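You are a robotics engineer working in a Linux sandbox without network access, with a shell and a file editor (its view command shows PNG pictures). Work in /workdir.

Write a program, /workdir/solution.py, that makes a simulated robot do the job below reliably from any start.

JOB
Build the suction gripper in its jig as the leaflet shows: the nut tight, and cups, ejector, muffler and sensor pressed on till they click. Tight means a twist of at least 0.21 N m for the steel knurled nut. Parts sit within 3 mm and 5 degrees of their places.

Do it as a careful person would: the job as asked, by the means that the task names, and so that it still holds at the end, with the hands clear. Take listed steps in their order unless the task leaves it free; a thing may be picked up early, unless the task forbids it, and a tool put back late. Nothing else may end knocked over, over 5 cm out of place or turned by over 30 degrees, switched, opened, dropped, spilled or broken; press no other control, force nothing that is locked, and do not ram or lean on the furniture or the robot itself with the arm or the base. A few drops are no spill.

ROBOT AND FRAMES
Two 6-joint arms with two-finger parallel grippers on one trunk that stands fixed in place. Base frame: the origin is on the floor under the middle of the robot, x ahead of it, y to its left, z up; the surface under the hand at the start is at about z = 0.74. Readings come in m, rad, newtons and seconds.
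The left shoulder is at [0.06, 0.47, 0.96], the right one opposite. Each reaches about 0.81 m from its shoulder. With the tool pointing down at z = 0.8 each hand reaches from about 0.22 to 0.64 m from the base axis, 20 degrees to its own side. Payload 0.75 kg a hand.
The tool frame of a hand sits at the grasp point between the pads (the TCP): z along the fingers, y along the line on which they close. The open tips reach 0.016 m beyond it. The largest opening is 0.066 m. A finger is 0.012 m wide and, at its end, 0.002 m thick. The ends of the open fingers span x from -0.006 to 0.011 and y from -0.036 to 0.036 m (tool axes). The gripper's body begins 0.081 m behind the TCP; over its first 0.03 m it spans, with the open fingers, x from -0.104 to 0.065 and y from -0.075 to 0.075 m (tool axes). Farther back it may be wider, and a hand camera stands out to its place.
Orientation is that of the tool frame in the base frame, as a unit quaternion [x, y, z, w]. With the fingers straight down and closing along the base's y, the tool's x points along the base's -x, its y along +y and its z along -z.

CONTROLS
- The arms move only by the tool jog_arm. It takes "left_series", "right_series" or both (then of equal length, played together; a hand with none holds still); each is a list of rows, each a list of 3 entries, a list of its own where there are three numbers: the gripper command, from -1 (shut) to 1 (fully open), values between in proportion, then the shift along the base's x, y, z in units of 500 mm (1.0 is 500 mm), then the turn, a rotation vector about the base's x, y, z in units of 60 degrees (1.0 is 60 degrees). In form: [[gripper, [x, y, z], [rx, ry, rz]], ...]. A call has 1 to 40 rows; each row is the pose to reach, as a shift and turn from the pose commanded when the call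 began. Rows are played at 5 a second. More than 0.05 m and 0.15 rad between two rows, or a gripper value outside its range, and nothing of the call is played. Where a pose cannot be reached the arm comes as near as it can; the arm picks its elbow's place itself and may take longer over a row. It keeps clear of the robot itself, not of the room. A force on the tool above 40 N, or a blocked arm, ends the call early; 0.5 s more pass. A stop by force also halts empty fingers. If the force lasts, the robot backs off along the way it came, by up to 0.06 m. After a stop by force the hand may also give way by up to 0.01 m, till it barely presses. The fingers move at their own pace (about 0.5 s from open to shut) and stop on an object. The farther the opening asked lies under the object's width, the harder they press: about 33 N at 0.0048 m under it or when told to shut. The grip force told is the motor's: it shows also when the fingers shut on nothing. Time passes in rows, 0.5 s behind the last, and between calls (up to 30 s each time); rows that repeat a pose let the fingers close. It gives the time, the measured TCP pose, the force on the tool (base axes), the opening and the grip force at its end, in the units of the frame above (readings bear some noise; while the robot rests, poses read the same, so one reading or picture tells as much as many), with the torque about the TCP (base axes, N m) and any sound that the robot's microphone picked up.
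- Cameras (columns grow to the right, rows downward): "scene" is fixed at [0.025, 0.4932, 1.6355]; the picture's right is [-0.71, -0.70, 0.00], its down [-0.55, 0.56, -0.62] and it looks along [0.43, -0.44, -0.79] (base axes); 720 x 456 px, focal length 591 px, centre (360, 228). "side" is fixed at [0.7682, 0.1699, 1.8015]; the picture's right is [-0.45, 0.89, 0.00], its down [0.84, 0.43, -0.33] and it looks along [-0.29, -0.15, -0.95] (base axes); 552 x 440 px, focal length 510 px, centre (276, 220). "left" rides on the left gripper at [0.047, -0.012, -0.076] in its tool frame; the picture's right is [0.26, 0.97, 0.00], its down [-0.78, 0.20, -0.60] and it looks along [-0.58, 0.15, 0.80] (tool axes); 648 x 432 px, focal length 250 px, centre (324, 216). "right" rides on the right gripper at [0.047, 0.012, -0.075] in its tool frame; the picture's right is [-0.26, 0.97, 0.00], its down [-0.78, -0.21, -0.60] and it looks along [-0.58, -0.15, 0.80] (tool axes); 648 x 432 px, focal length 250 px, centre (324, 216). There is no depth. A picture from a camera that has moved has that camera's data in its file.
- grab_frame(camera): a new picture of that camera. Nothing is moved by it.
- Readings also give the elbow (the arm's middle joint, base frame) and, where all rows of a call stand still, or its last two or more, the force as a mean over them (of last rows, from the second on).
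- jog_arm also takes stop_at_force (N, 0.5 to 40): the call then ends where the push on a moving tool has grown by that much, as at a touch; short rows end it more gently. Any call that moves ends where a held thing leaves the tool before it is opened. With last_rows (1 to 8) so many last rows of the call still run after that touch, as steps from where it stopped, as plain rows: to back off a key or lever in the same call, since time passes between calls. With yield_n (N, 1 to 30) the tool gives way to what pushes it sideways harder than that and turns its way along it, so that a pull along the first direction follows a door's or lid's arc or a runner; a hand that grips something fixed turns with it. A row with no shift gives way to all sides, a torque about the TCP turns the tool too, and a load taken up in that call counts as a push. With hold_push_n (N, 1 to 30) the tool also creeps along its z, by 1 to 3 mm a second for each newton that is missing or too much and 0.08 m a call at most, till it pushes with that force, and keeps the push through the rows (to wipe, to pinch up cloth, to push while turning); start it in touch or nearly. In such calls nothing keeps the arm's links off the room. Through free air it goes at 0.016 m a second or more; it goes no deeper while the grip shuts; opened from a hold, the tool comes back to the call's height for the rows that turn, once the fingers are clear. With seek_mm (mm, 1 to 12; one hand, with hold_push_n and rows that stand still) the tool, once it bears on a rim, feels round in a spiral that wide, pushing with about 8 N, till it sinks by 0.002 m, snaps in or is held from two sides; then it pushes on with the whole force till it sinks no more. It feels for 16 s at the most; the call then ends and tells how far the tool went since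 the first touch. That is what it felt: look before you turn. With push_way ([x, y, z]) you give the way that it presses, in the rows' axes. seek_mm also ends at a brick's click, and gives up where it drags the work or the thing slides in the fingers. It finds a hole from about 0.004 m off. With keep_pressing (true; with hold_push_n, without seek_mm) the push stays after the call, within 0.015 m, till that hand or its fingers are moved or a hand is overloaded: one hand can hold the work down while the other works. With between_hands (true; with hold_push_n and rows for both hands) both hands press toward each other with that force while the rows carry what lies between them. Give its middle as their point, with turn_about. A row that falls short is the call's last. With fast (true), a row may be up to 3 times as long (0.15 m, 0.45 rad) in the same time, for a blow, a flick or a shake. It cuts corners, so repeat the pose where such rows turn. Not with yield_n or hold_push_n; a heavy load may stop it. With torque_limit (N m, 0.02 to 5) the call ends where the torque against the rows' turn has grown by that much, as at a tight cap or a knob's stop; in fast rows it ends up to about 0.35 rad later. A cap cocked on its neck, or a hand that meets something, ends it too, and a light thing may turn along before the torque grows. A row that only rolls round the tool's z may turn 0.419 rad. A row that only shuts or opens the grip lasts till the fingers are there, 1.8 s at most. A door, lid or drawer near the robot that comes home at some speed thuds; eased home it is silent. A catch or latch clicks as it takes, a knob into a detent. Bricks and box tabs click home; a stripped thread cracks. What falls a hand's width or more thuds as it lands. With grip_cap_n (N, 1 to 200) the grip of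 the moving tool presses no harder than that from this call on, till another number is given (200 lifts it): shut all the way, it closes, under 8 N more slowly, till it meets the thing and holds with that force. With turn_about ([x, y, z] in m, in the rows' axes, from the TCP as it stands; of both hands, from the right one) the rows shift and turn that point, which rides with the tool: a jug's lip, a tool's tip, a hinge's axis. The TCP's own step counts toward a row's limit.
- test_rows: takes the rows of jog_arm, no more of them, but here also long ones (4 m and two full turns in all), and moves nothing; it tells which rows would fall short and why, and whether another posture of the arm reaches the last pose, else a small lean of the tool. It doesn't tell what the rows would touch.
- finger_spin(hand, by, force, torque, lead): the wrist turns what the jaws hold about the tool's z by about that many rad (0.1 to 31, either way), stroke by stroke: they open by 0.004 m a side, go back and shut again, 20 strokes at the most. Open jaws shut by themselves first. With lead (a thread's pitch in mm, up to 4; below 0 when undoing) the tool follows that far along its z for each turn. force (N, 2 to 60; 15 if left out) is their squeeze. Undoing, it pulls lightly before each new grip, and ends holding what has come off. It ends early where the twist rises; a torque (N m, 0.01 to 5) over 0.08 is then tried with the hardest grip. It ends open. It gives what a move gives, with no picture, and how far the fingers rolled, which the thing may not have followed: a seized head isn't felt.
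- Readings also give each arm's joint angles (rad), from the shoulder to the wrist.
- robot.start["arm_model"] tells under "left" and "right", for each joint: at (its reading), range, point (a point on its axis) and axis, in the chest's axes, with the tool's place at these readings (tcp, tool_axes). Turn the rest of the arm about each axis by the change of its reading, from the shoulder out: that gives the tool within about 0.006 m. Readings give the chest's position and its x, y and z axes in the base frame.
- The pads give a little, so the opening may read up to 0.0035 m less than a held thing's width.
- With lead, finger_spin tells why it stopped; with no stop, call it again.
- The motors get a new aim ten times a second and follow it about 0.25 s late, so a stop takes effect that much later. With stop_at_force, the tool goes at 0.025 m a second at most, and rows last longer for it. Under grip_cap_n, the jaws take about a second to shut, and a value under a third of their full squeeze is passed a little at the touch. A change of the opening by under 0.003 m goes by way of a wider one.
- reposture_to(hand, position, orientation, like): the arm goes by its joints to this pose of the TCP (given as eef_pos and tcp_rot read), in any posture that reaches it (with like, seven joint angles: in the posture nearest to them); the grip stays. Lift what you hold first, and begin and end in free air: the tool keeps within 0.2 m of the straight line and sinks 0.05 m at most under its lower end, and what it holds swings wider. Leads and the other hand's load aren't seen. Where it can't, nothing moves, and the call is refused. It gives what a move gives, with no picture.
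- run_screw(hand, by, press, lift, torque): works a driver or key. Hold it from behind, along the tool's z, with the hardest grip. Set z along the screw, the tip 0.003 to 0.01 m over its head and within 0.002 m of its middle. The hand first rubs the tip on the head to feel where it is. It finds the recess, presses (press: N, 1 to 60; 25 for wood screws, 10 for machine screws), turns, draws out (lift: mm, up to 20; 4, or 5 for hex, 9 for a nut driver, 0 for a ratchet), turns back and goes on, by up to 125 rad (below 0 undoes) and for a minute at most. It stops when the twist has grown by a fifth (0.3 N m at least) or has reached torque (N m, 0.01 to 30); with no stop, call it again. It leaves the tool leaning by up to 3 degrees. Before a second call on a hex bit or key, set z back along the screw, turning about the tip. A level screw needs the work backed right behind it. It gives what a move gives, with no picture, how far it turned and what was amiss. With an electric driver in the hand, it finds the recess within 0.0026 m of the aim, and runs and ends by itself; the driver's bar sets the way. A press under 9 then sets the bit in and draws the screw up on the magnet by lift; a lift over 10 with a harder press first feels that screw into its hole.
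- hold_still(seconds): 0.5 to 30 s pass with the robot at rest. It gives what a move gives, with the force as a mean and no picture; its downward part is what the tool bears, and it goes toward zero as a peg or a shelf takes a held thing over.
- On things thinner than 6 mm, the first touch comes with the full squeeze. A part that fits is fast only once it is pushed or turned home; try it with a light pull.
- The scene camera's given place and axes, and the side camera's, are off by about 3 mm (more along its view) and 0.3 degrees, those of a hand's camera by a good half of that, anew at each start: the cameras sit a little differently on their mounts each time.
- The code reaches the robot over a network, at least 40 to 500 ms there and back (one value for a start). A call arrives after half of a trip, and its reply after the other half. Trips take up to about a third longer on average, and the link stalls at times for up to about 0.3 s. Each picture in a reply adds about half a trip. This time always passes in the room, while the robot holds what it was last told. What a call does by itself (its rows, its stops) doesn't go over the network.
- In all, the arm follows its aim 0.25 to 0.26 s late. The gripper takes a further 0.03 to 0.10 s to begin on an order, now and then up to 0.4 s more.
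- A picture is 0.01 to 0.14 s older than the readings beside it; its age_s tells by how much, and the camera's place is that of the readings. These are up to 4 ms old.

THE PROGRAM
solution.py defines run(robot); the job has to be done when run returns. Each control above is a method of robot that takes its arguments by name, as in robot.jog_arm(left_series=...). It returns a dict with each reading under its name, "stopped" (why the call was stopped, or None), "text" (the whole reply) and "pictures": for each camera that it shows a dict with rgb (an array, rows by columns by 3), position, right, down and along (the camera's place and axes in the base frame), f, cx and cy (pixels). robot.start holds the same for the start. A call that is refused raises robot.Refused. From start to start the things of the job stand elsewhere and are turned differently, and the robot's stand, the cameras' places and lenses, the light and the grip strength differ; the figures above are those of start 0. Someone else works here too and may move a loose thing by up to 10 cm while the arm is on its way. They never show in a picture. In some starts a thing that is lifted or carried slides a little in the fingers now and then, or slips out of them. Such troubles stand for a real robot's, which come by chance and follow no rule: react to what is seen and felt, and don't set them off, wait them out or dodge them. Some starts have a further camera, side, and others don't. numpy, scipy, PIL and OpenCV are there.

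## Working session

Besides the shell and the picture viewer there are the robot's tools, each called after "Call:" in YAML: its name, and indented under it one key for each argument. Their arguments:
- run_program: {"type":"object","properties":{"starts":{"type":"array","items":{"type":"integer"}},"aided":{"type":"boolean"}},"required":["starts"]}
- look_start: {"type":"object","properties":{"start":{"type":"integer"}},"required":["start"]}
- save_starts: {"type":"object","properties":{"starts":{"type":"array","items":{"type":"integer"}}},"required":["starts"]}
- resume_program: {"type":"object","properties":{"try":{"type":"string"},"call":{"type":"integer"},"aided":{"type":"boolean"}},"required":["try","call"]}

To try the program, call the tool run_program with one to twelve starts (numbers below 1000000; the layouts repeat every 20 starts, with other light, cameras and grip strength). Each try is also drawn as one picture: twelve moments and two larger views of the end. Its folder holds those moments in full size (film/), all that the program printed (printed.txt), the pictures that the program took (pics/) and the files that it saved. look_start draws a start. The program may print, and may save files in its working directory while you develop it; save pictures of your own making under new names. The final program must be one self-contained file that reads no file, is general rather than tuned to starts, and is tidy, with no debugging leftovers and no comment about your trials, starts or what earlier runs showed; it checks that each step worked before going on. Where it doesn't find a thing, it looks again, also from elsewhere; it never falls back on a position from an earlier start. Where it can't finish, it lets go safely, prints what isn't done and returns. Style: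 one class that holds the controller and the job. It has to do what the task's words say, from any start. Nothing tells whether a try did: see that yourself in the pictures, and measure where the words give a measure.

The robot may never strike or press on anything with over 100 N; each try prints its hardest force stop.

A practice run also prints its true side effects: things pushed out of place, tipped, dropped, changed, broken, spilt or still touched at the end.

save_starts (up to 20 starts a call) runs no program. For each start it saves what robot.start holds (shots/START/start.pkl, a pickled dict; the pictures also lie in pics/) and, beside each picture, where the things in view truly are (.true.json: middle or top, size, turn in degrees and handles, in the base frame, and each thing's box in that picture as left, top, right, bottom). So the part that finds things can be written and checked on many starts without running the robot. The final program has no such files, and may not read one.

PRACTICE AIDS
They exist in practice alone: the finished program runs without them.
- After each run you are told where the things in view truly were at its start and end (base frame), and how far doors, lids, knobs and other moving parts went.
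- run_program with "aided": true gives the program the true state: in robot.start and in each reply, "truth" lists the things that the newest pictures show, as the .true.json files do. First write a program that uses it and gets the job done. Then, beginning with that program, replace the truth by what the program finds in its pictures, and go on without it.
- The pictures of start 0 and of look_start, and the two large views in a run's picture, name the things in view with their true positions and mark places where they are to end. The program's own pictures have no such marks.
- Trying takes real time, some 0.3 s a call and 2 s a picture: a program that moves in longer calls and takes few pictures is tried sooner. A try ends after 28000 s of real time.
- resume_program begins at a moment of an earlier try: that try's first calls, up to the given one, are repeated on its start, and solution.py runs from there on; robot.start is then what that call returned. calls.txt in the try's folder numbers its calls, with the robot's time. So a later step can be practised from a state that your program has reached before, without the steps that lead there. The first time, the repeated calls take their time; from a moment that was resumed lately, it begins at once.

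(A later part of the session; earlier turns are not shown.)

```bash
cd /workdir && cat src/a_head.py src/b_arm.py
```

```text
"""Builds the suction gripper in its jig, in the order of the leaflet.

The arms are soft and their readings are off by degrees, so every grasp and every insertion is steered by the
hand's own camera: models of the jig and the parts are fitted to the edges in its pictures.
"""
import contextlib
import itertools
from types import SimpleNamespace

import cv2
import numpy as np
from scipy.spatial import ConvexHull
from scipy.spatial.transform import Rotation

MM = 1e-3
DEG = np.pi / 180
UP = np.array([0.0, 0.0, 1.0])


# ---------------------------------------------------------------- poses (4 x 4 matrices)

def rot_x(a):
    return np.array([[1, 0, 0], [0, np.cos(a), -np.sin(a)], [0, np.sin(a), np.cos(a)]])


def rot_y(a):
    return np.array([[np.cos(a), 0, np.sin(a)], [0, 1, 0], [-np.sin(a), 0, np.cos(a)]])


def rot_z(a):
    return np.array([[np.cos(a), -np.sin(a), 0], [np.sin(a), np.cos(a), 0], [0, 0, 1]])


def pose(position=(0, 0, 0), axes=None):
    T = np.eye(4)
    T[:3, 3] = position
    if axes is not None:
        T[:3, :3] = axes
    return T


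def upright(position, yaw=0.0):
    return pose(position, rot_z(yaw))


def inverse(T):
    return pose(-T[:3, :3].T @ T[:3, 3], T[:3, :3].T)


def moved(T, points):
    return np.asarray(points) @ T[:3, :3].T + T[:3, 3]


def shifted(T, shift):
    return pose(T[:3, 3] + shift, T[:3, :3])


def rotation_vector(R):
    return Rotation.from_matrix(R).as_rotvec()


def twist_pose(twist):
    return pose(twist[:3], Rotation.from_rotvec(twist[3:]).as_matrix())


def twist_between(A, B):
    """Shift and turn from pose A to pose B, in A's axes."""
    D = inverse(A) @ B
    return np.r_[D[:3, 3], rotation_vector(D[:3, :3])]


def yaw_of(T):
    return np.arctan2(T[1, 0] - T[0, 1], T[0, 0] + T[1, 1])


def lean_of(T):
    return np.arccos(np.clip(T[2, 2], -1, 1))


def wrapped(angle, period=2 * np.pi):
    return (angle + period / 2) % period - period / 2


def unit(v):
    return v / (np.linalg.norm(v, axis=-1, keepdims=True) + 1e-12)


def spread(shift_mm, turn_deg):
    """Covariance of a pose from its standard deviations: one number or three for each."""
    return np.diag(np.r_[np.ones(3) * shift_mm * MM, np.ones(3) * turn_deg * DEG] ** 2)


# ---------------------------------------------------------------- an arm, in the base's axes from its shoulder

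UPPER_ARM, FOREARM, HAND = np.array([0.05955, 0.0, 0.3]), 0.3, 0.1998
JOINT_RANGE = np.array([[-3.0, -1.8, 0.05, -3.0, -1.8, -3.0], [3.0, 1.2, 3.0, 3.0, 2.15, 3.0]])
STIFFNESS = np.array([43.0, 265.0, 227.0, 78.0, 37.0, 10.4])
JOINT_SIGNS = {"left": np.array([-1, 1, 1, -1, 1, -1]), "right": np.ones(6)}
SHOULDERS = {"left": np.array([0.06, 0.47, 0.0]), "right": np.array([0.06, -0.47, 0.0])}
GRIP_POINT = np.array([4.0, 0.0, 11.0]) * MM


def read_pose(reply, side):
    return pose(reply[f"{side}_eef_pos"], Rotation.from_quat(reply[f"{side}_tcp_rot"]).as_matrix())


def told_pose(picture):
    """A camera's pose as it goes by the readings."""
    axes = np.array([picture["right"], picture["down"], picture["along"]]).T
    return pose(picture["position"], Rotation.from_matrix(axes).as_matrix())


def arm_pose(q):
    upper = rot_z(q[0]) @ rot_y(q[1])
    fore = upper @ rot_y(q[2] - np.pi / 2)
    axes = fore @ rot_x(q[3]) @ rot_y(q[4]) @ rot_x(q[5]) @ rot_y(np.pi / 2)
    return pose(upper @ UPPER_ARM + FOREARM * fore[:, 0] + HAND * axes[:, 2], axes)


def wrist_place(T):
    return T[:3, 3] - HAND * T[:3, 2]


def arm_joints(T, roll=0.0):
    """The joint angles for a tool pose; of the wrist's two postures the one nearer to the given forearm roll."""
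    wrist, upper = wrist_place(T), np.linalg.norm(UPPER_ARM)
    crook = np.arctan2(UPPER_ARM[0], UPPER_ARM[2])
    bend = np.arccos(np.clip((wrist @ wrist - upper ** 2 - FOREARM ** 2) / (2 * upper * FOREARM), -1, 1))
    waist = np.arctan2(wrist[1], wrist[0])
    shoulder = (np.arctan2(np.hypot(wrist[0], wrist[1]), wrist[2]) - crook
                - np.arctan2(FOREARM * np.sin(bend), upper + FOREARM * np.cos(bend)))
    M = (rot_z(waist) @ rot_y(shoulder + bend + crook - np.pi / 2)).T @ T[:3, :3] @ rot_y(-np.pi / 2)
    q = np.array([waist, shoulder, bend + crook, np.arctan2(M[1, 0], -M[2, 0]), np.arccos(np.clip(M[0, 0], -1, 1)),
                  np.arctan2(M[0, 1], M[0, 2])])
    if abs(wrapped(q[3] - roll)) > np.pi / 2:
        q[3:] = wrapped(q[3] + np.pi), -q[4], wrapped(q[5] + np.pi)
    return q


def slopes_of(function, x):
    """How a pose shifts and turns (in its own axes) with each of the numbers that it depends on."""
    T = function(x)
    return np.array([twist_between(T, function(x + 1e-5 * step)) for step in np.eye(len(x))]).T / 1e-5


def weight_levers(q):
    """How far the weight that the shoulder, the elbow and the wrist's pitch bear stands out from them (m)."""
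    elbow = (rot_y(q[1]) @ UPPER_ARM)[0]
    wrist = FOREARM * np.sin(q[1] + q[2])
    hand = rot_y(q[1] + q[2] - np.pi / 2) @ rot_x(q[3]) @ rot_y(q[4])
    return np.array([0, 0.9 * elbow + 0.55 * wrist + 0.025 * hand[0, 0], 0.55 * wrist + 0.025 * hand[0, 0], 0,
                     0.1 * (hand[0, 0] * hand[1, 1] - hand[1, 0] * hand[0, 1]), 0])


def hand_pose(point, heading, tilt):
    """The hand with its grip on a point, the jaws closing level, the fingers leaning toward the heading."""
    axes = rot_z(heading) @ rot_y(np.pi - tilt)
    return pose(point - axes @ GRIP_POINT, axes)


def camera_mount(side):
    mirror = 1 if side == "left" else -1
    axes = rot_z(-mirror * 14.87 * DEG) @ rot_y(-36.63 * DEG) @ rot_z(np.pi / 2)
    return pose(np.array([47.0, -12.5 * mirror, -75.0]) * MM, axes)


# What the readings leave out: the joints' zeros and their bending under weight, the stand's place against the jig,
# and two twists of the hand, one that stays and one that comes and goes with the posture.
ERROR_SPREAD = np.r_[0.014, 0.014, 0.02, 0.035, 0.03, 0.04, 0.02, 0.04, 0.1, 0.015, 0.015, 0.002, 2.5 * DEG,
                     [1 * MM] * 3, [0.2 * DEG] * 3, [1 * MM] * 3, [0.25 * DEG] * 3]
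PASSING = slice(19, 25)
WORK_MIDDLE = np.array([0.53, 0.0, 0.0])


def stand_of(arm, errors):
    return upright(WORK_MIDDLE + errors[9:12], errors[12]) @ pose(arm.shoulder - WORK_MIDDLE)


def joint_errors(q, errors):
    return errors[:6] + weight_levers(q) * np.r_[0, errors[6:8], 0, errors[8], 0]


def true_pose(arm, q, errors=None):
    errors = arm.errors if errors is None else errors
    return stand_of(arm, errors) @ arm_pose(q + joint_errors(q, errors)) @ twist_pose(errors[13:19] + errors[PASSING])


def from_shoulder(arm, T):
    twist = twist_pose(arm.errors[13:19] + arm.errors[PASSING])
    return inverse(stand_of(arm, arm.errors)) @ T @ inverse(twist)


def joints_for(arm, T, roll=0.0):
    """The readings at which the hand truly has this pose."""
    q = arm_joints(from_shoulder(arm, T), roll)
    return q - joint_errors(q - joint_errors(q, arm.errors), arm.errors)


def sag_of(q):
    """How far the resting joints lie beyond their aim when friction holds none of their load."""
    return weight_levers(q) * np.array([0, 0.074, 0.038, 0, 0.09, 0])


def drag_of(sag):
    """How far the aim must lead a joint to keep it moving against its friction."""
    return np.array([2.6, 8.5 + 430 * sag[1], 6.5, 2.5, 4, 3]) * 1e-3


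def backed_off(T, distance):
    """The hand drawn back midway between straight up and along its fingers, which keeps the grip point in view."""
    return shifted(T, distance * unit(UP - T[:3, 2]))
```

```bash
cd /workdir && sed -n 1,560p src/f_builder.py
```

```text
# ---------------------------------------------------------------- the job

def handling(width, grip, entries, force=4.0, weight=0.0, holes=((0, 0),), ends=None):
    """Where a part is held and how wide it is there, the heights above its seat at which it meets a guide (mm), its
    weight where that counts (N), the places that have to find their guides, and the ends by which it is held when
    it lies on its side."""
    return SimpleNamespace(width=width * MM, grip=np.array(grip) * MM, entries=np.array(entries) * MM, force=force,
                           weight=weight, holes=np.array([(x, y, 0) for x, y in holes]) * MM,
                           slack=min(3, entries[-1] / 2) * MM, ends=ends and np.array(ends) * MM)


def stands(T):
    return lean_of(T) < 25 * DEG


def middle_of(part, T):
    return moved(T, (SKINS[part.name].min(0) + SKINS[part.name].max(0)) / 2)


def could_rest(part, T, floor):
    """Whether a part at a pose lies in one of the ways that it can on a level face, or has something to lean on."""
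    leans = np.array([0] + [lean_of(rest) for rest in FALLEN[part.name]])
    heights = floor(moved(T, SKINS[part.name])[:, None] + np.array([(1, 1, 0), (1, -1, 0), (-1, 1, 0), (-1, -1, 0)]) * 4 * MM)
    return np.abs(leans - lean_of(T)).min() < 10 * DEG or np.ptp(heights) > 2 * MM


def twins(T, period, step=15 * DEG):
    """The poses that are as good as this one for a part that looks alike each period of a turn (0: at any turn)."""
    return [T @ upright((0, 0, 0), yaw) for yaw in np.arange(0, FULL_TURN - 0.01, period or step)]


def grasps_of(part, T, floor):
    """Poses of the hand in the axes of a part that rests at T: from above if it stands, else from all round. The
    fingertips stay off what it rests on."""
    how, grasps = HANDLING[part.name], []
    headings = {0: [0], FULL_TURN: [0, np.pi]}.get(part.period, np.arange(0, 360, 15) * DEG)
    holds = [(how.grip, how.width, headings if stands(T) else [0, np.pi])]
    if how.ends is not None and not stands(T):
        holds.append((how.grip + [how.ends.mean(), 0, 0], np.ptp(how.ends), [np.pi / 2, -np.pi / 2]))
    for grip, width, headings in holds:
        jaws, nearly_shut = fingers(width + 0.014), fingers(width + 0.004)
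        tips = np.array([(x, y * (width / 2 + gap), 0.016) for x in (-MM, 9 * MM) for y in (1, -1) for gap in (0, 0.008)])
        for tilt in (np.arange(10, 51, 4) if stands(T) else np.arange(-180, 180, 5)) * DEG:
            for hand in (T @ hand_pose(grip, heading, tilt) for heading in headings):
                lift = (floor(moved(hand, tips)) - moved(hand, tips)[:, 2]).max() + 1.5 * MM
                hand = shifted(hand, lift * UP * (0 < lift < 6 * MM))
                if stands(T) or (hand[2, 2] < -0.45 and abs(hand[2, 1]) < 0.3
                                 and gap_to(nearly_shut, hand, moved(T, SKINS[part.name])) > 0):
                    grasps.append(SimpleNamespace(hand=inverse(T) @ hand, width=width, jaws=jaws))
    return grasps


def lookouts_from(near):
    return sorted({near, *LOOKOUTS}, key=lambda spot: np.hypot(spot[0] - near[0], spot[1] - near[1]))


FULL_TURN = 2 * np.pi
HANDLING = {
    "flange": handling(40, (0, 0, 27), [8], weight=1.3),
    "stem": handling(16, (0, 0, 17), [10]),
    "frame": handling(28, (-35, -90, 6), [40, 20], 2.0, 2.7, STEM_PLACES),
    "nut": handling(31.6, (0, 0, 10), [3.5], weight=0.8),
    "ejector": handling(24, (0, 0, 16), [7], ends=(-31, 18.6)),
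    "sensor": handling(26, (0, 0, 15), [7], ends=(-18, 18)),
    "muffler": handling(15, (0, 0, 30), [12]),
    "sleeve": handling(17.8, (0, 0, 13), [32]),
    "cup": handling(30, (0, 0, 23), [12]),
}
# The leaflet's steps: a part, what it sits on, and where in that thing's axes (mm). The nut is set on its thread.
LEAFLET = ([("flange", "jig", (0, 0, 10))] + [("stem", "jig", (*at, 22)) for at in STEM_PLACES]
           + [("frame", "jig", (0, 0, 44)), ("nut", "jig", (0, 0, 60.5)), ("ejector", "frame", (0, 52, 8)),
              ("sensor", "frame", (0, -52, 8)), ("muffler", "ejector", (6, 0, 13))]
           + [(name, "jig", (*at, z)) for name, z in (("sleeve", 52), ("cup", 72)) for at in STEM_PLACES])
NUT_HOME, NUT_TILT, STROKE, TIGHT = 52 * MM, 32 * DEG, 45 * DEG, 0.21
HANDOVER_COST = 4
CLICKING = ("ejector", "sensor", "muffler", "cup")
LOOKS_ALIKE = {"flange": 0, "nut": 0, "stem": 0, "sleeve": 0, "cup": 0, "muffler": 0, "holder": np.pi / 2}
# The ways in which a part may lie when it has fallen.
FALLEN = {name: [rot_y(lean * DEG) for lean in leans] for name, leans in {
    "flange": (90, 122), "stem": (92,), "frame": (), "nut": (90, 180), "ejector": (90, 180), "sensor": (90, -90, 180),
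    "muffler": (90,), "sleeve": (90,), "cup": (71, 85, 180)}.items()}
for box in ("ejector", "sensor"):
    FALLEN[box] += [rot_x(90 * DEG), rot_x(-90 * DEG)]
SKINS = {name: skin(shape) for name, shape in SHAPES.items()}
BENCH = ((0.22, 0.76), (-0.62, 0.62))
FREE_SPOTS = [(0.38, 0.0), (0.36, 0.14), (0.36, -0.14)]
LOOKOUTS = [(0.53, 0.02), (0.55, 0.33), (0.43, -0.2), (0.61, -0.22), (0.53, -0.38), (0.42, 0.2), (0.64, 0.2),
            (0.42, 0.45), (0.65, 0.45), (0.4, -0.4), (0.66, -0.42), (0.33, 0.0), (0.32, 0.25), (0.32, -0.25)]
FULL_OPENING = 0.066
SCATTER = np.array([0.5, 1.2, 1.8, 1.5, 1.3, 2]) * 1e-3


class GripperBuilder:
    """Steers the two arms by their cameras and builds the gripper."""

    def __init__(self, robot):
        self.robot = robot
        self.things = []
        self.views = {}
        self.jig = None
        self.clicked = False
        self.left, self.right = self.arms = [self.new_arm(side) for side in ("left", "right")]
        self.take_readings(robot.start)
        for arm in self.arms:
            arm.aim = self.aim_for(arm, arm.q)

    def new_arm(self, side):
        hand, start = body([], np.eye(4), name="hand"), self.robot.start
        return SimpleNamespace(side=side, shoulder=SHOULDERS[side] + start["chest position"], hand=hand,
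                               told_mount=inverse(read_pose(start, side)) @ told_pose(start["pictures"][side]),
                               camera=body([], camera_mount(side), parent=hand), bulk=hand_body(side), load=None,
                               errors=np.zeros(len(ERROR_SPREAD)), doubt=np.diag(ERROR_SPREAD ** 2), q=None, aim=None,
                               bias=np.zeros(6), last_look=None, opening=None, jaws=FULL_OPENING, parked=False, sure=False)

    def other(self, arm):
        return self.right if arm is self.left else self.left

    # ------------------------------------------------------------ moving

    def take_readings(self, reply):
        self.reply = reply
        self.clicked |= any(sound in reply["text"] for sound in ("snap", "click", "heard: pop"))
        for arm in self.arms:
            joints = np.delete(reply[f"{arm.side}_joint angles"], 2) * JOINT_SIGNS[arm.side]
            self.note_pose(arm, read_pose(reply, arm.side), joints)
            opening = reply[f"{arm.side}_opening"]
            if arm.opening is None or abs(opening - arm.opening) > 0.25 * MM:
                arm.opening, arm.hand.shape = opening, fingers(opening)

    def note_pose(self, arm, T, joints):
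        """Merges a reading of the tool's pose with one of the joints: each is rounded, in its own way."""
        weights = np.repeat([8, 0.85], 3)
        J = slopes_of(arm_pose, joints) * weights[:, None]
        miss = twist_between(arm_pose(joints), shifted(T, -arm.shoulder)) * weights
        arm.q = joints + np.linalg.solve(J.T @ J + np.eye(6), J.T @ miss)
        arm.hand.T = true_pose(arm, arm.q)

    def jog(self, arm, aims, **limits):
        """Plays joint aims as rows. Tells whether all of them were played."""
        arm.parked = False
        steps = [arm.aim]
        for aim in aims:
            step = twist_between(arm_pose(steps[-1]), arm_pose(aim))
            count = int(max(np.linalg.norm(step[:3]) / 0.04, np.linalg.norm(step[3:]) / 0.12)) + 1
            steps += list(np.linspace(steps[-1], aim, count + 1)[1:])
        for first in range(1, len(steps), 40):
            start, rows = arm_pose(arm.aim), []
            for T in map(arm_pose, steps[first:first + 40]):
                rows.append([float(2 * arm.jaws / FULL_OPENING - 1), ((T[:3, 3] - start[:3, 3]) / 0.5).tolist(),
                             (rotation_vector(T[:3, :3] @ start[:3, :3].T) / (60 * DEG)).tolist()])
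            self.take_readings(self.robot.jog_arm(**{f"{arm.side}_series": rows}, **limits))
            arm.aim = steps[first:first + 40][-1]
            whole = not (self.reply["stopped"] or "out of reach" in self.reply["text"] or "short by" in self.reply["text"])
            if not whole:
                arm.aim, arm.sure = self.aim_for(arm, arm.q), False
                break
        if arm.load and (arm.opening < 0.3 * arm.grasp.width or "left the tool" in self.reply["text"]):
            part, arm.load = arm.load, None
            self.leave(part, placed(part), 5)
            raise LookupError(f"the {part.name} slipped out of the fingers")
        return whole

    def set_jaws(self, arm, opening):
        arm.jaws = float(np.clip(opening, 0, FULL_OPENING))
        self.jog(arm, [arm.aim] * 3)

    def give(self, arm, q):
        """How far the joints yield to each newton that acts on the load along x, y and z."""
        return arm_pose(q)[:3, :3] @ slopes_of(lambda q: arm_pose(q) @ pose(arm.load.T[:3, 3]), q)[:3] / STIFFNESS

    def aim_for(self, arm, q, way=0.0):
        """The aim under which the joints rest at q, or come to it while they move one way or the other."""
        sag = sag_of(q)
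        if arm.load and HANDLING[arm.load.name].weight:
            sag = sag - HANDLING[arm.load.name].weight * self.give(arm, q)[2]
        return q - sag - arm.bias + way * drag_of(sag)

    def relax(self, arm):
        """Takes the strain off the joints, so that they stay where they are."""
        self.jog(arm, np.linspace(arm.aim, self.aim_for(arm, arm.q), 3)[1:])

    def glide(self, arm, goal, pitch=0.02, relax=True):
        """Goes straight to a pose."""
        start, path = arm.hand.T, [arm.q]
        turn = rotation_vector(start[:3, :3].T @ goal[:3, :3])
        count = int(max(np.linalg.norm(goal[:3, 3] - start[:3, 3]) / pitch, np.linalg.norm(turn) / 0.1)) + 1
        for share in np.arange(1, count + 1) / count:
            T = shifted(start @ twist_pose(np.r_[0, 0, 0, share * turn]), share * (goal[:3, 3] - start[:3, 3]))
            path.append(joints_for(arm, T, path[-1][3]))
        return self.follow(arm, path, relax)

    def aims_along(self, arm, path):
        """The aims for a path of joint angles, each joint's leading it by its friction."""
        aims, way, turned_at = [], np.zeros(6), path[0]
        for q, ahead in zip(path, path[1:] + path[-1:]):
            way = np.where(np.abs(ahead - turned_at) > 0.0005, np.sign(ahead - turned_at), way)
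            turned_at = np.where(way * (ahead - turned_at) > 0, ahead, turned_at)
            aims.append(self.aim_for(arm, q, way))
        return [(arm.aim + aims[0]) / 2, *aims]

    def follow(self, arm, path, relax=True):
        aims = self.aims_along(arm, path)
        whole = self.jog(arm, [*aims, *(np.linspace(aims[-1], self.aim_for(arm, path[-1]), 3) if relax else aims[-1:])])
        if whole and relax:
            arm.bias = np.clip(arm.bias + 0.35 * np.clip(arm.q - path[-1], -0.008, 0.008), -0.012, 0.012)
        return whole

    def short_step(self, arm, goal, points, upward=1.3 * MM):
        """The step of the joints that brings points of the hand to their places. Each joint that moves adds its own
        scatter, while friction holds the others still, so only those are moved that are worth it."""
        def error(q):
            T = true_pose(arm, q)
            shifts = (moved(T, points) - moved(goal, points)) / [0.5 * MM, 0.5 * MM, upward] / len(points) ** 0.5
            return np.r_[shifts.ravel(), twist_between(goal, T)[3:] / (0.9 * DEG)]

        miss = -error(arm.q)
        J = np.array([error(arm.q + 1e-5 * step) + miss for step in np.eye(6)]).T / 1e-5
        scatter = np.c_[np.diag(SCATTER), np.linalg.pinv(slopes_of(arm_pose, arm.q))[:, :3] * 0.4 * MM]
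        choices = []
        for code in range(1, 64):
            used = np.array([code >> k & 1 for k in range(6)], bool)
            step = np.zeros(6)
            step[used] = np.linalg.solve(J[:, used].T @ J[:, used] + np.eye(used.sum()) / 0.1 ** 2, J[:, used].T @ miss)
            choices.append((np.sum((miss - J @ step) ** 2) + np.sum((J[:, used] @ scatter[used]) ** 2), step))
        return min(choices, key=lambda choice: choice[0])[1]

    def nudge(self, arm, goal, points):
        return self.follow(arm, list(np.linspace(arm.q, arm.q + self.short_step(arm, goal, points), 3)))

    def reached(self, arm, goal, points, beside, above):
        offsets = moved(arm.hand.T, points) - moved(goal, points)
        return np.hypot(*offsets.T[:2]).max() < beside and np.abs(offsets[:, 2]).max() < above

    def settle(self, arm, goal, points, beside, above=1.5 * MM):
        for _ in range(4):
            if self.reached(arm, goal, points, beside, above):
                return
            self.nudge(arm, goal, points)

    def regain_aim(self, arm):
        """Orders the arm's pose outright, in free air: rows only count from an aim, and a stop changes that."""
        aim = self.aim_for(arm, arm.q)
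        T = shifted(arm_pose(aim), arm.shoulder)
        try:
            self.take_readings(self.robot.reposture_to(
                hand=arm.side, position=T[:3, 3].tolist(), like=np.insert(aim * JOINT_SIGNS[arm.side], 2, 0).tolist(),
                orientation=Rotation.from_matrix(T[:3, :3]).as_quat().tolist()))
        except self.robot.Refused:
            return
        arm.aim, arm.sure = aim, not self.reply["stopped"]

    def travel(self, arm, goal):
        """Goes to a pose, as high as it takes to pass over everything."""
        cloud = self.obstacles(arm.load)
        start = arm.hand.T
        for level in min(start[2, 3], goal[2, 3]) + np.arange(0, 0.25, 0.015):
            ends = [self.within_reach(arm, shifted(T, max(0, level - T[2, 3]) * UP)) for T in (start, goal)]
            path = np.linspace(joints_for(arm, ends[0], arm.q[3]), joints_for(arm, ends[1]), 14)
            if all(min(self.gaps(arm, true_pose(arm, q), cloud)) > 0.02 for q in path):
                break
        if level > start[2, 3] + 2 * MM:
            self.glide(arm, ends[0], relax=False)
        if not arm.sure:
            self.regain_aim(arm)
        count = int(max(np.abs(path[-1] - path[0]) / [0.05, 0.06, 0.08, 0.12, 0.12, 0.12])) + 2
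        self.follow(arm, list(np.linspace(arm.q, path[-1], count)))
        if level > goal[2, 3] + 2 * MM:
            self.glide(arm, goal)

    def within_reach(self, arm, T):
        wrist = wrist_place(from_shoulder(arm, T))
        excess = np.hypot(wrist[0], wrist[1]) - np.sqrt(0.594 ** 2 - wrist[2] ** 2)
        return shifted(T, -max(0, excess) * unit(wrist * [1, 1, 0]))
< truncated lines 276-304 >
        """A cost of working at a pose and of coming up to it: tilt, tight reach, a straight wrist, little room."""
        poses = [backed_off(T, distance) for distance in (0, 0.02, 0.05)]
        reach = max(np.linalg.norm(wrist_place(from_shoulder(arm, there))) - 0.002 * k for k, there in enumerate(poses))
        cost = (max(0, reach - 0.5) / 0.045) ** 2 + (max(0, reach - 0.565) / 0.018) ** 2
        cost += ((np.pi - lean_of(T)) / (40 * DEG)) ** 2
        if reach > 0.592 or cost > limit:
            return np.inf
        joints = np.array([joints_for(arm, there) for there in poses])
        cost += (max(0, 0.35 - joints[:, 4].min()) / 0.15) ** 2 + joints[0, 3] ** 2 + 0.5 * joints[0, 5] ** 2
        if np.any(joints < JOINT_RANGE[0]) or np.any(joints > JOINT_RANGE[1]) or joints[:, 4].min() < 0.1 or cost > limit:
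            return np.inf
        tips, bulk = np.min([self.gaps(arm, there, cloud, jaws) for there in poses], axis=0)
        if tips < 0.5 * MM or bulk < 2.5 * MM:
            return np.inf
        return cost + (max(0, 0.016 - bulk) / 0.005) ** 2 + (max(0, 0.004 - tips) / 0.002) ** 2

    def can_reach(self, arm, T):
        q = joints_for(arm, T, arm.q[3])
        return (np.linalg.norm(wrist_place(from_shoulder(arm, T))) < 0.597 and q[4] > 0.05
                and np.all((q > JOINT_RANGE[0]) & (q < JOINT_RANGE[1])))

    def easiest(self, arm, poses, grasp, cloud, limit=np.inf):
        """Of some poses of a part, the one that suits a grasp best, and its cost."""
        best = (np.inf, None)
        for T in poses:
            cost = self.strain(arm, T @ grasp.hand, cloud, grasp.jaws, min(limit, best[0]))
            best = (cost, T) if cost < best[0] else best
        return best

    def plan(self, part, start, goals):
        """The easiest way for either arm to take a part from a pose to one of some others."""
        cloud, best = self.obstacles(part), SimpleNamespace(cost=np.inf)
        starts = twins(start, 0) if part.period == 0 and abs(start[2, 2]) > 0.9 else [start]
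        for grasp in grasps_of(part, start, relief(self.apart_from(part))):
            for arm in self.arms:
                first, here = self.easiest(arm, starts, grasp, cloud, best.cost)
                if first < best.cost:
                    second, there = self.easiest(arm, goals, grasp, cloud, best.cost - first)
                    if first + second < best.cost:
                        best = SimpleNamespace(cost=first + second, arm=arm, grasp=grasp, start=here, goal=there)
        return best

    def route(self, part, seats):
        """The first move on the easiest way to a seat: straight there, or to where the other hand can take over. A
        fallen part is turned upright in one move or two, and first laid elsewhere where that helps."""
        start, spots = placed(part), self.free_spots(part)
        if stands(start):
            goals, enough, rests = seats, HANDOVER_COST + 2, self.ways_to_lay(part, np.eye(3), spots[:1], 30 * DEG)
        else:
            lean = 0 if lean_of(start) < 105 * DEG else 35 * DEG if part.name == "flange" else 90 * DEG
            goals, enough = self.ways_to_lay(part, rot_y(lean), spots, 15 * DEG), 3 * HANDOVER_COST
            rests = self.ways_to_lay(part, start[:3, :3], spots, 45 * DEG)
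        best = self.plan(part, start, goals)
        best.final = stands(start)
        if best.cost > enough:
            choices = [[T] for T in rests]
            if stands(start) and part.period == 0:
                choices = [twins(rests[0], 0)]
            for first in sorted((self.plan(part, start, poses) for poses in choices), key=lambda plan: plan.cost):
                if first.cost + HANDOVER_COST + 1 < best.cost:
                    first.cost += HANDOVER_COST + self.plan(part, first.goal, goals).cost
                    first.final = False
                    best = min(best, first, key=lambda plan: plan.cost)
        return best

    def free_spots(self, part):
        """Places on the table with room round them; both hands reach the first."""
        cloud, spots = self.obstacles(part), []
        for middle in FREE_SPOTS:
            shifts = np.array([(x, y) for x in np.arange(-0.06, 0.061, 0.01) for y in np.arange(-0.1, 0.11, 0.01)])
            room = np.array([np.hypot(*(cloud[:, :2] - middle - shift).T).min() for shift in shifts])
            best = np.argmax(np.minimum(room, 0.075) - 0.3 * np.hypot(*shifts.T))
            spots.append(np.array([*(middle + shifts[best]), TABLE]))
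        return spots

    def ways_to_lay(self, part, axes, spots, step):
        """The poses of a part that has these axes, turned on in steps, and rests on whatever is at some spots."""
        floor, poses = relief(self.apart_from(part)), []
        for spot in spots:
            for T in twins(pose(), 0, step):
                T = T @ pose(axes=axes)
                place = spot - middle_of(part, T)
                poses.append(pose([*place[:2], resting_height(part.shape, T[:3, :3], place, floor)], T[:3, :3]))
        return poses

    def plan_shove(self, part):
        """The easiest stroke of the shut fingertips that pushes a part toward more room: arm, start and end."""
        T, floor, shut = placed(part), relief(self.apart_from(part)), fingers(0)
        clouds, own = (self.obstacles(), self.obstacles(part)), moved(T, SKINS[part.name])
        ways, target = [rot_z(a)[:, 0] for a in np.arange(0, 360, 20) * DEG], moved(T, HANDLING[part.name].grip)
        ring, best = np.array(ways), (np.inf, None, None, None)
        for way in ways:
            if resting_height(part.shape, T[:3, :3], T[:3, 3] + np.outer([0.015, 0.03], way), floor).max() > T[2, 3] + 3 * MM:
                continue
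            crowding = 30 * np.mean(floor(target + 0.03 * way + np.vstack([0.025 * ring, 0.04 * ring])) > own[:, 2].min() + 3 * MM)
            for behind in np.arange(14, 60, 6) * MM:
                stroke = target + np.outer(np.linspace(-behind, 0.02, 9), way)
                stroke[:, 2] = floor(stroke[:, None] + 6 * MM * ring).max() + 9 * MM
                if stroke[0, 2] > own[:, 2].max() + 4 * MM:
                    continue
                for arm in self.arms:
                    for turn, tilt in itertools.product(np.array([-40, 0, 40]) * DEG, np.array([10, 25, 40]) * DEG):
                        ends = [hand_pose(stroke[k], self.heading_to(arm, target) + turn, tilt) for k in (0, -1)]
                        cost = crowding + 50 * behind
                        for end, cloud in zip(ends, clouds):
                            cost += self.strain(arm, end, cloud, shut, best[0] - cost) if cost < best[0] else 0
                        best = min(best, (cost, arm, *ends), key=lambda plan: plan[0])
        return best[1:]

    # ------------------------------------------------------------ seeing

    def picture(self, arm):
        picture = self.robot.grab_frame(camera=arm.side)["pictures"][arm.side]
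        self.note_pose(arm, told_pose(picture) @ inverse(arm.told_mount), arm.q)
        return make_view(picture, arm.camera)

    def family(self, thing):
        return [thing] + [b for b in self.things if b is not thing and rides_on(b, thing)]

    def apart_from(self, thing):
        return [b for b in self.things if not rides_on(b, thing)]

    def calibrate_camera(self, arm):
        """Finds how the camera sits on the hand from where it sees the fingertips, against a background that shows
        them well."""
        fits, arm.camera.cov = [], spread(2, 0.17)
        for turn in np.array([55, 20, -20, -55]) * DEG * np.sign(arm.shoulder[1]):
            self.travel(arm, hand_pose(self.parking_place(arm), turn, 0))
            sightings, arm.camera.T = [], camera_mount(arm.side)
            for opening in (0.036, FULL_OPENING):
                self.set_jaws(arm, opening)
                view = self.picture(arm)
                sightings.append((view, finger_edges(view, arm.hand, arm.opening)))
            refine(sightings, [arm.camera], [arm.camera.T], (5, 5, 4, 3, 2, 1.5, 1, 0.8, 0.7, 0.7))
            fits.append((np.mean([support(edges)[0] for _, edges in sightings]), arm.camera.T))
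            if fits[-1][0] > 0.8:
                break
        arm.camera.T = max(fits, key=lambda fit: fit[0])[1]

    def look(self, arm, *things, view=None):
        """Corrects the poses of the hand and of these things by a picture. Tells whether it shows all of them."""
        view, hand = view or self.picture(arm), arm.hand
        J = self.doubt_hand(arm)
        expected, scene = hand.T, self.things + [hand]
        for thing in things:
            thing.T = thing.prior
        anchors = [b for b in self.things if rides_on(b, self.jig) and not any(rides_on(b, t) for t in things)]
        anchored = bool(anchors) and visible_edges(view, anchors, scene).weight.sum() > 25
        if anchored and align(view, anchors, [hand], scene) < 0.35:
            hand.T, anchored = expected, False
        steady = anchored
        for thing in things:
            loose = not steady and not rides_on(thing, hand)
            before = hand.T
            if thing.parent is hand:
                self.track(view, thing, scene)
            else:
                align(view, self.family(thing), [thing] + [hand] * loose, scene)
            thing.seen = self.evidence(view, thing, scene) > 0.33
            steady |= loose and thing.seen
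            if not thing.seen:
                thing.T, hand.T = thing.prior, before
        seen = [thing for thing in things if thing.seen]
        shown = (anchors if anchored else []) + [b for b in self.things if any(rides_on(b, thing) for thing in seen)]
        if shown:
            for _ in range(2):
                view.edges = visible_edges(view, shown, scene)
                cov = refine([(view, view.edges)], [hand] + seen, [expected] + [b.prior for b in seen], (1, 0.7, 0.7))
            gain = arm.doubt @ J.T @ np.linalg.inv(hand.cov)
            arm.errors = arm.errors + gain @ twist_between(expected, hand.T)
            arm.doubt = arm.doubt - gain @ (hand.cov - cov[:6, :6]) @ gain.T
            hand.T = true_pose(arm, arm.q)
        for thing in seen:
            if thing.parent is None or thing.parent is hand:
                thing.prior = thing.T
        return len(seen) == len(things)

    def track(self, view, part, scene):
        """Finds the load in the fingers: where it was, unless the picture speaks plainly for a slide."""
        fits = []
        for shift_mm, turn_deg, slide_mm, count in ((0.6, 1.2, 0, 2), (0.8, 6, 4, 8)):
            part.T, part.cov = part.prior, held_spread(part.prior, shift_mm, turn_deg)
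            part.cov[:3, :3] += np.outer(placed(part)[2, :3], placed(part)[2, :3]) * (slide_mm * MM) ** 2
            align(view, [part], [part], scene, count)
            refine([(view, visible_edges(view, [part], scene))], [part], [part.prior], (1, 0.7, 0.7))
            fits.append((self.evidence(view, part, scene), part.T))
        (stayed, part.T), (slid, T) = fits
        if slid > max(stayed + 0.04, 0.33):
            part.T = part.prior = T
        part.cov = held_spread(part.prior, 0.6, 1.2)

    def doubt_hand(self, arm):
        """Lets what was learned at the last look fade with the way gone since, and gives the hand its covariance."""
        fade = np.ones(len(ERROR_SPREAD))
        if arm.last_look is not None:
            fade[PASSING] = np.exp(-np.linalg.norm(arm.q - arm.last_look) - 0.02)
        arm.errors, arm.last_look = arm.errors * fade, arm.q
        arm.doubt = arm.doubt * np.outer(fade, fade) + np.diag(ERROR_SPREAD ** 2 * (1 - fade ** 2))
        J = slopes_of(lambda errors: true_pose(arm, arm.q, errors), arm.errors)
        arm.hand.T, arm.hand.cov = true_pose(arm, arm.q), J @ arm.doubt @ J.T
        return J

    def evidence(self, view, thing, scene):
        """From 0 to 1, how well a picture bears out the edges and the colours of a thing where it is thought to be."""
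        bodies = self.family(thing)
        edges = visible_edges(view, bodies, scene)
        colours, thing.shown = resemblance(view, bodies, scene)
        if edges.weight.sum() < 3:
            return 0.0
        _, pixels, normals, _ = edge_pixels(view, edges)
        offset, strength = nearest_edges(view, edges, pixels, normals, np.full(len(pixels), 1.3))
        edges.match = strength ** 2 / (strength ** 2 + 0.035 ** 2) * np.exp(-0.5 * (offset / 0.9) ** 2)
        return support(edges)[0] * colours ** 0.5

    def overlook(self, arm, spot, turn=0.0, tilt=12 * DEG, distance=0.31):
        """Goes to where the camera has a spot in plain view; if that is near the shoulder, from right above."""
        self.park(self.other(arm))
        spot, cloud = np.r_[spot, TABLE][:3], self.obstacles()
        tilt = min(tilt, (np.hypot(*(spot - arm.shoulder)[:2]) - 0.3) / distance - 17 * DEG)
        axes = hand_pose(spot, self.heading_to(arm, spot) + turn, tilt)[:3, :3]
        for further in np.arange(0, 0.11, 0.02):
            eye = spot - (distance + further) * axes @ np.array([-0.29, 0, 0.957])
            goal = self.within_reach(arm, pose(eye - axes @ arm.camera.T[:3, 3], axes))
            if min(self.gaps(arm, goal, cloud, fingers(FULL_OPENING))) > 0.02:
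                break
        arm.jaws = FULL_OPENING
        self.travel(arm, goal)

    def view_at(self, spot, *stance):
        """A picture of a spot, by the nearer hand, that keeps the pose from which it was taken."""
        arm = self.left if spot[1] > -0.02 else self.right
        self.overlook(arm, spot, *stance)
        view = self.picture(arm)
        self.look(arm, view=view)
        view.hand = body(arm.hand.shape, arm.hand.T, arm.hand.cov)
        view.camera = body([], arm.camera.T, parent=view.hand)
        return view

    def view_of(self, spot):
        if spot not in self.views:
            self.views[spot] = self.view_at(spot)
        return self.views[spot]

    def match(self, view, thing, area, level=None, count=3):
        """Poses for a thing in a picture with their merits, the best first: upright at a level, or lying in any way
        on whatever is there."""
        bodies, period = self.family(thing), LOOKS_ALIKE.get(thing.name, FULL_TURN)
        known, results, before = self.apart_from(thing), [], view.hand.T
        hidden = covered(view, known, 0.045 if level is None else np.inf) | covered(view, [view.hand])
        floor = relief(known) if level is None else lambda points: np.full(points.shape[:-1], level)
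        rests = [np.eye(3)] + (FALLEN[thing.name] if level is None else [])
        poses = [T for _, T in likely_poses(view, bodies, rests, period, area, hidden, floor, count)[:8]]
        if thing.seat is not None and all(low < at < high for at, (low, high) in zip(thing.seat[:2, 3], area)):
            poses.append(thing.seat)
        for T in poses:
            thing.T, thing.cov = T, resting_spread(T, period, 5, 5)
```

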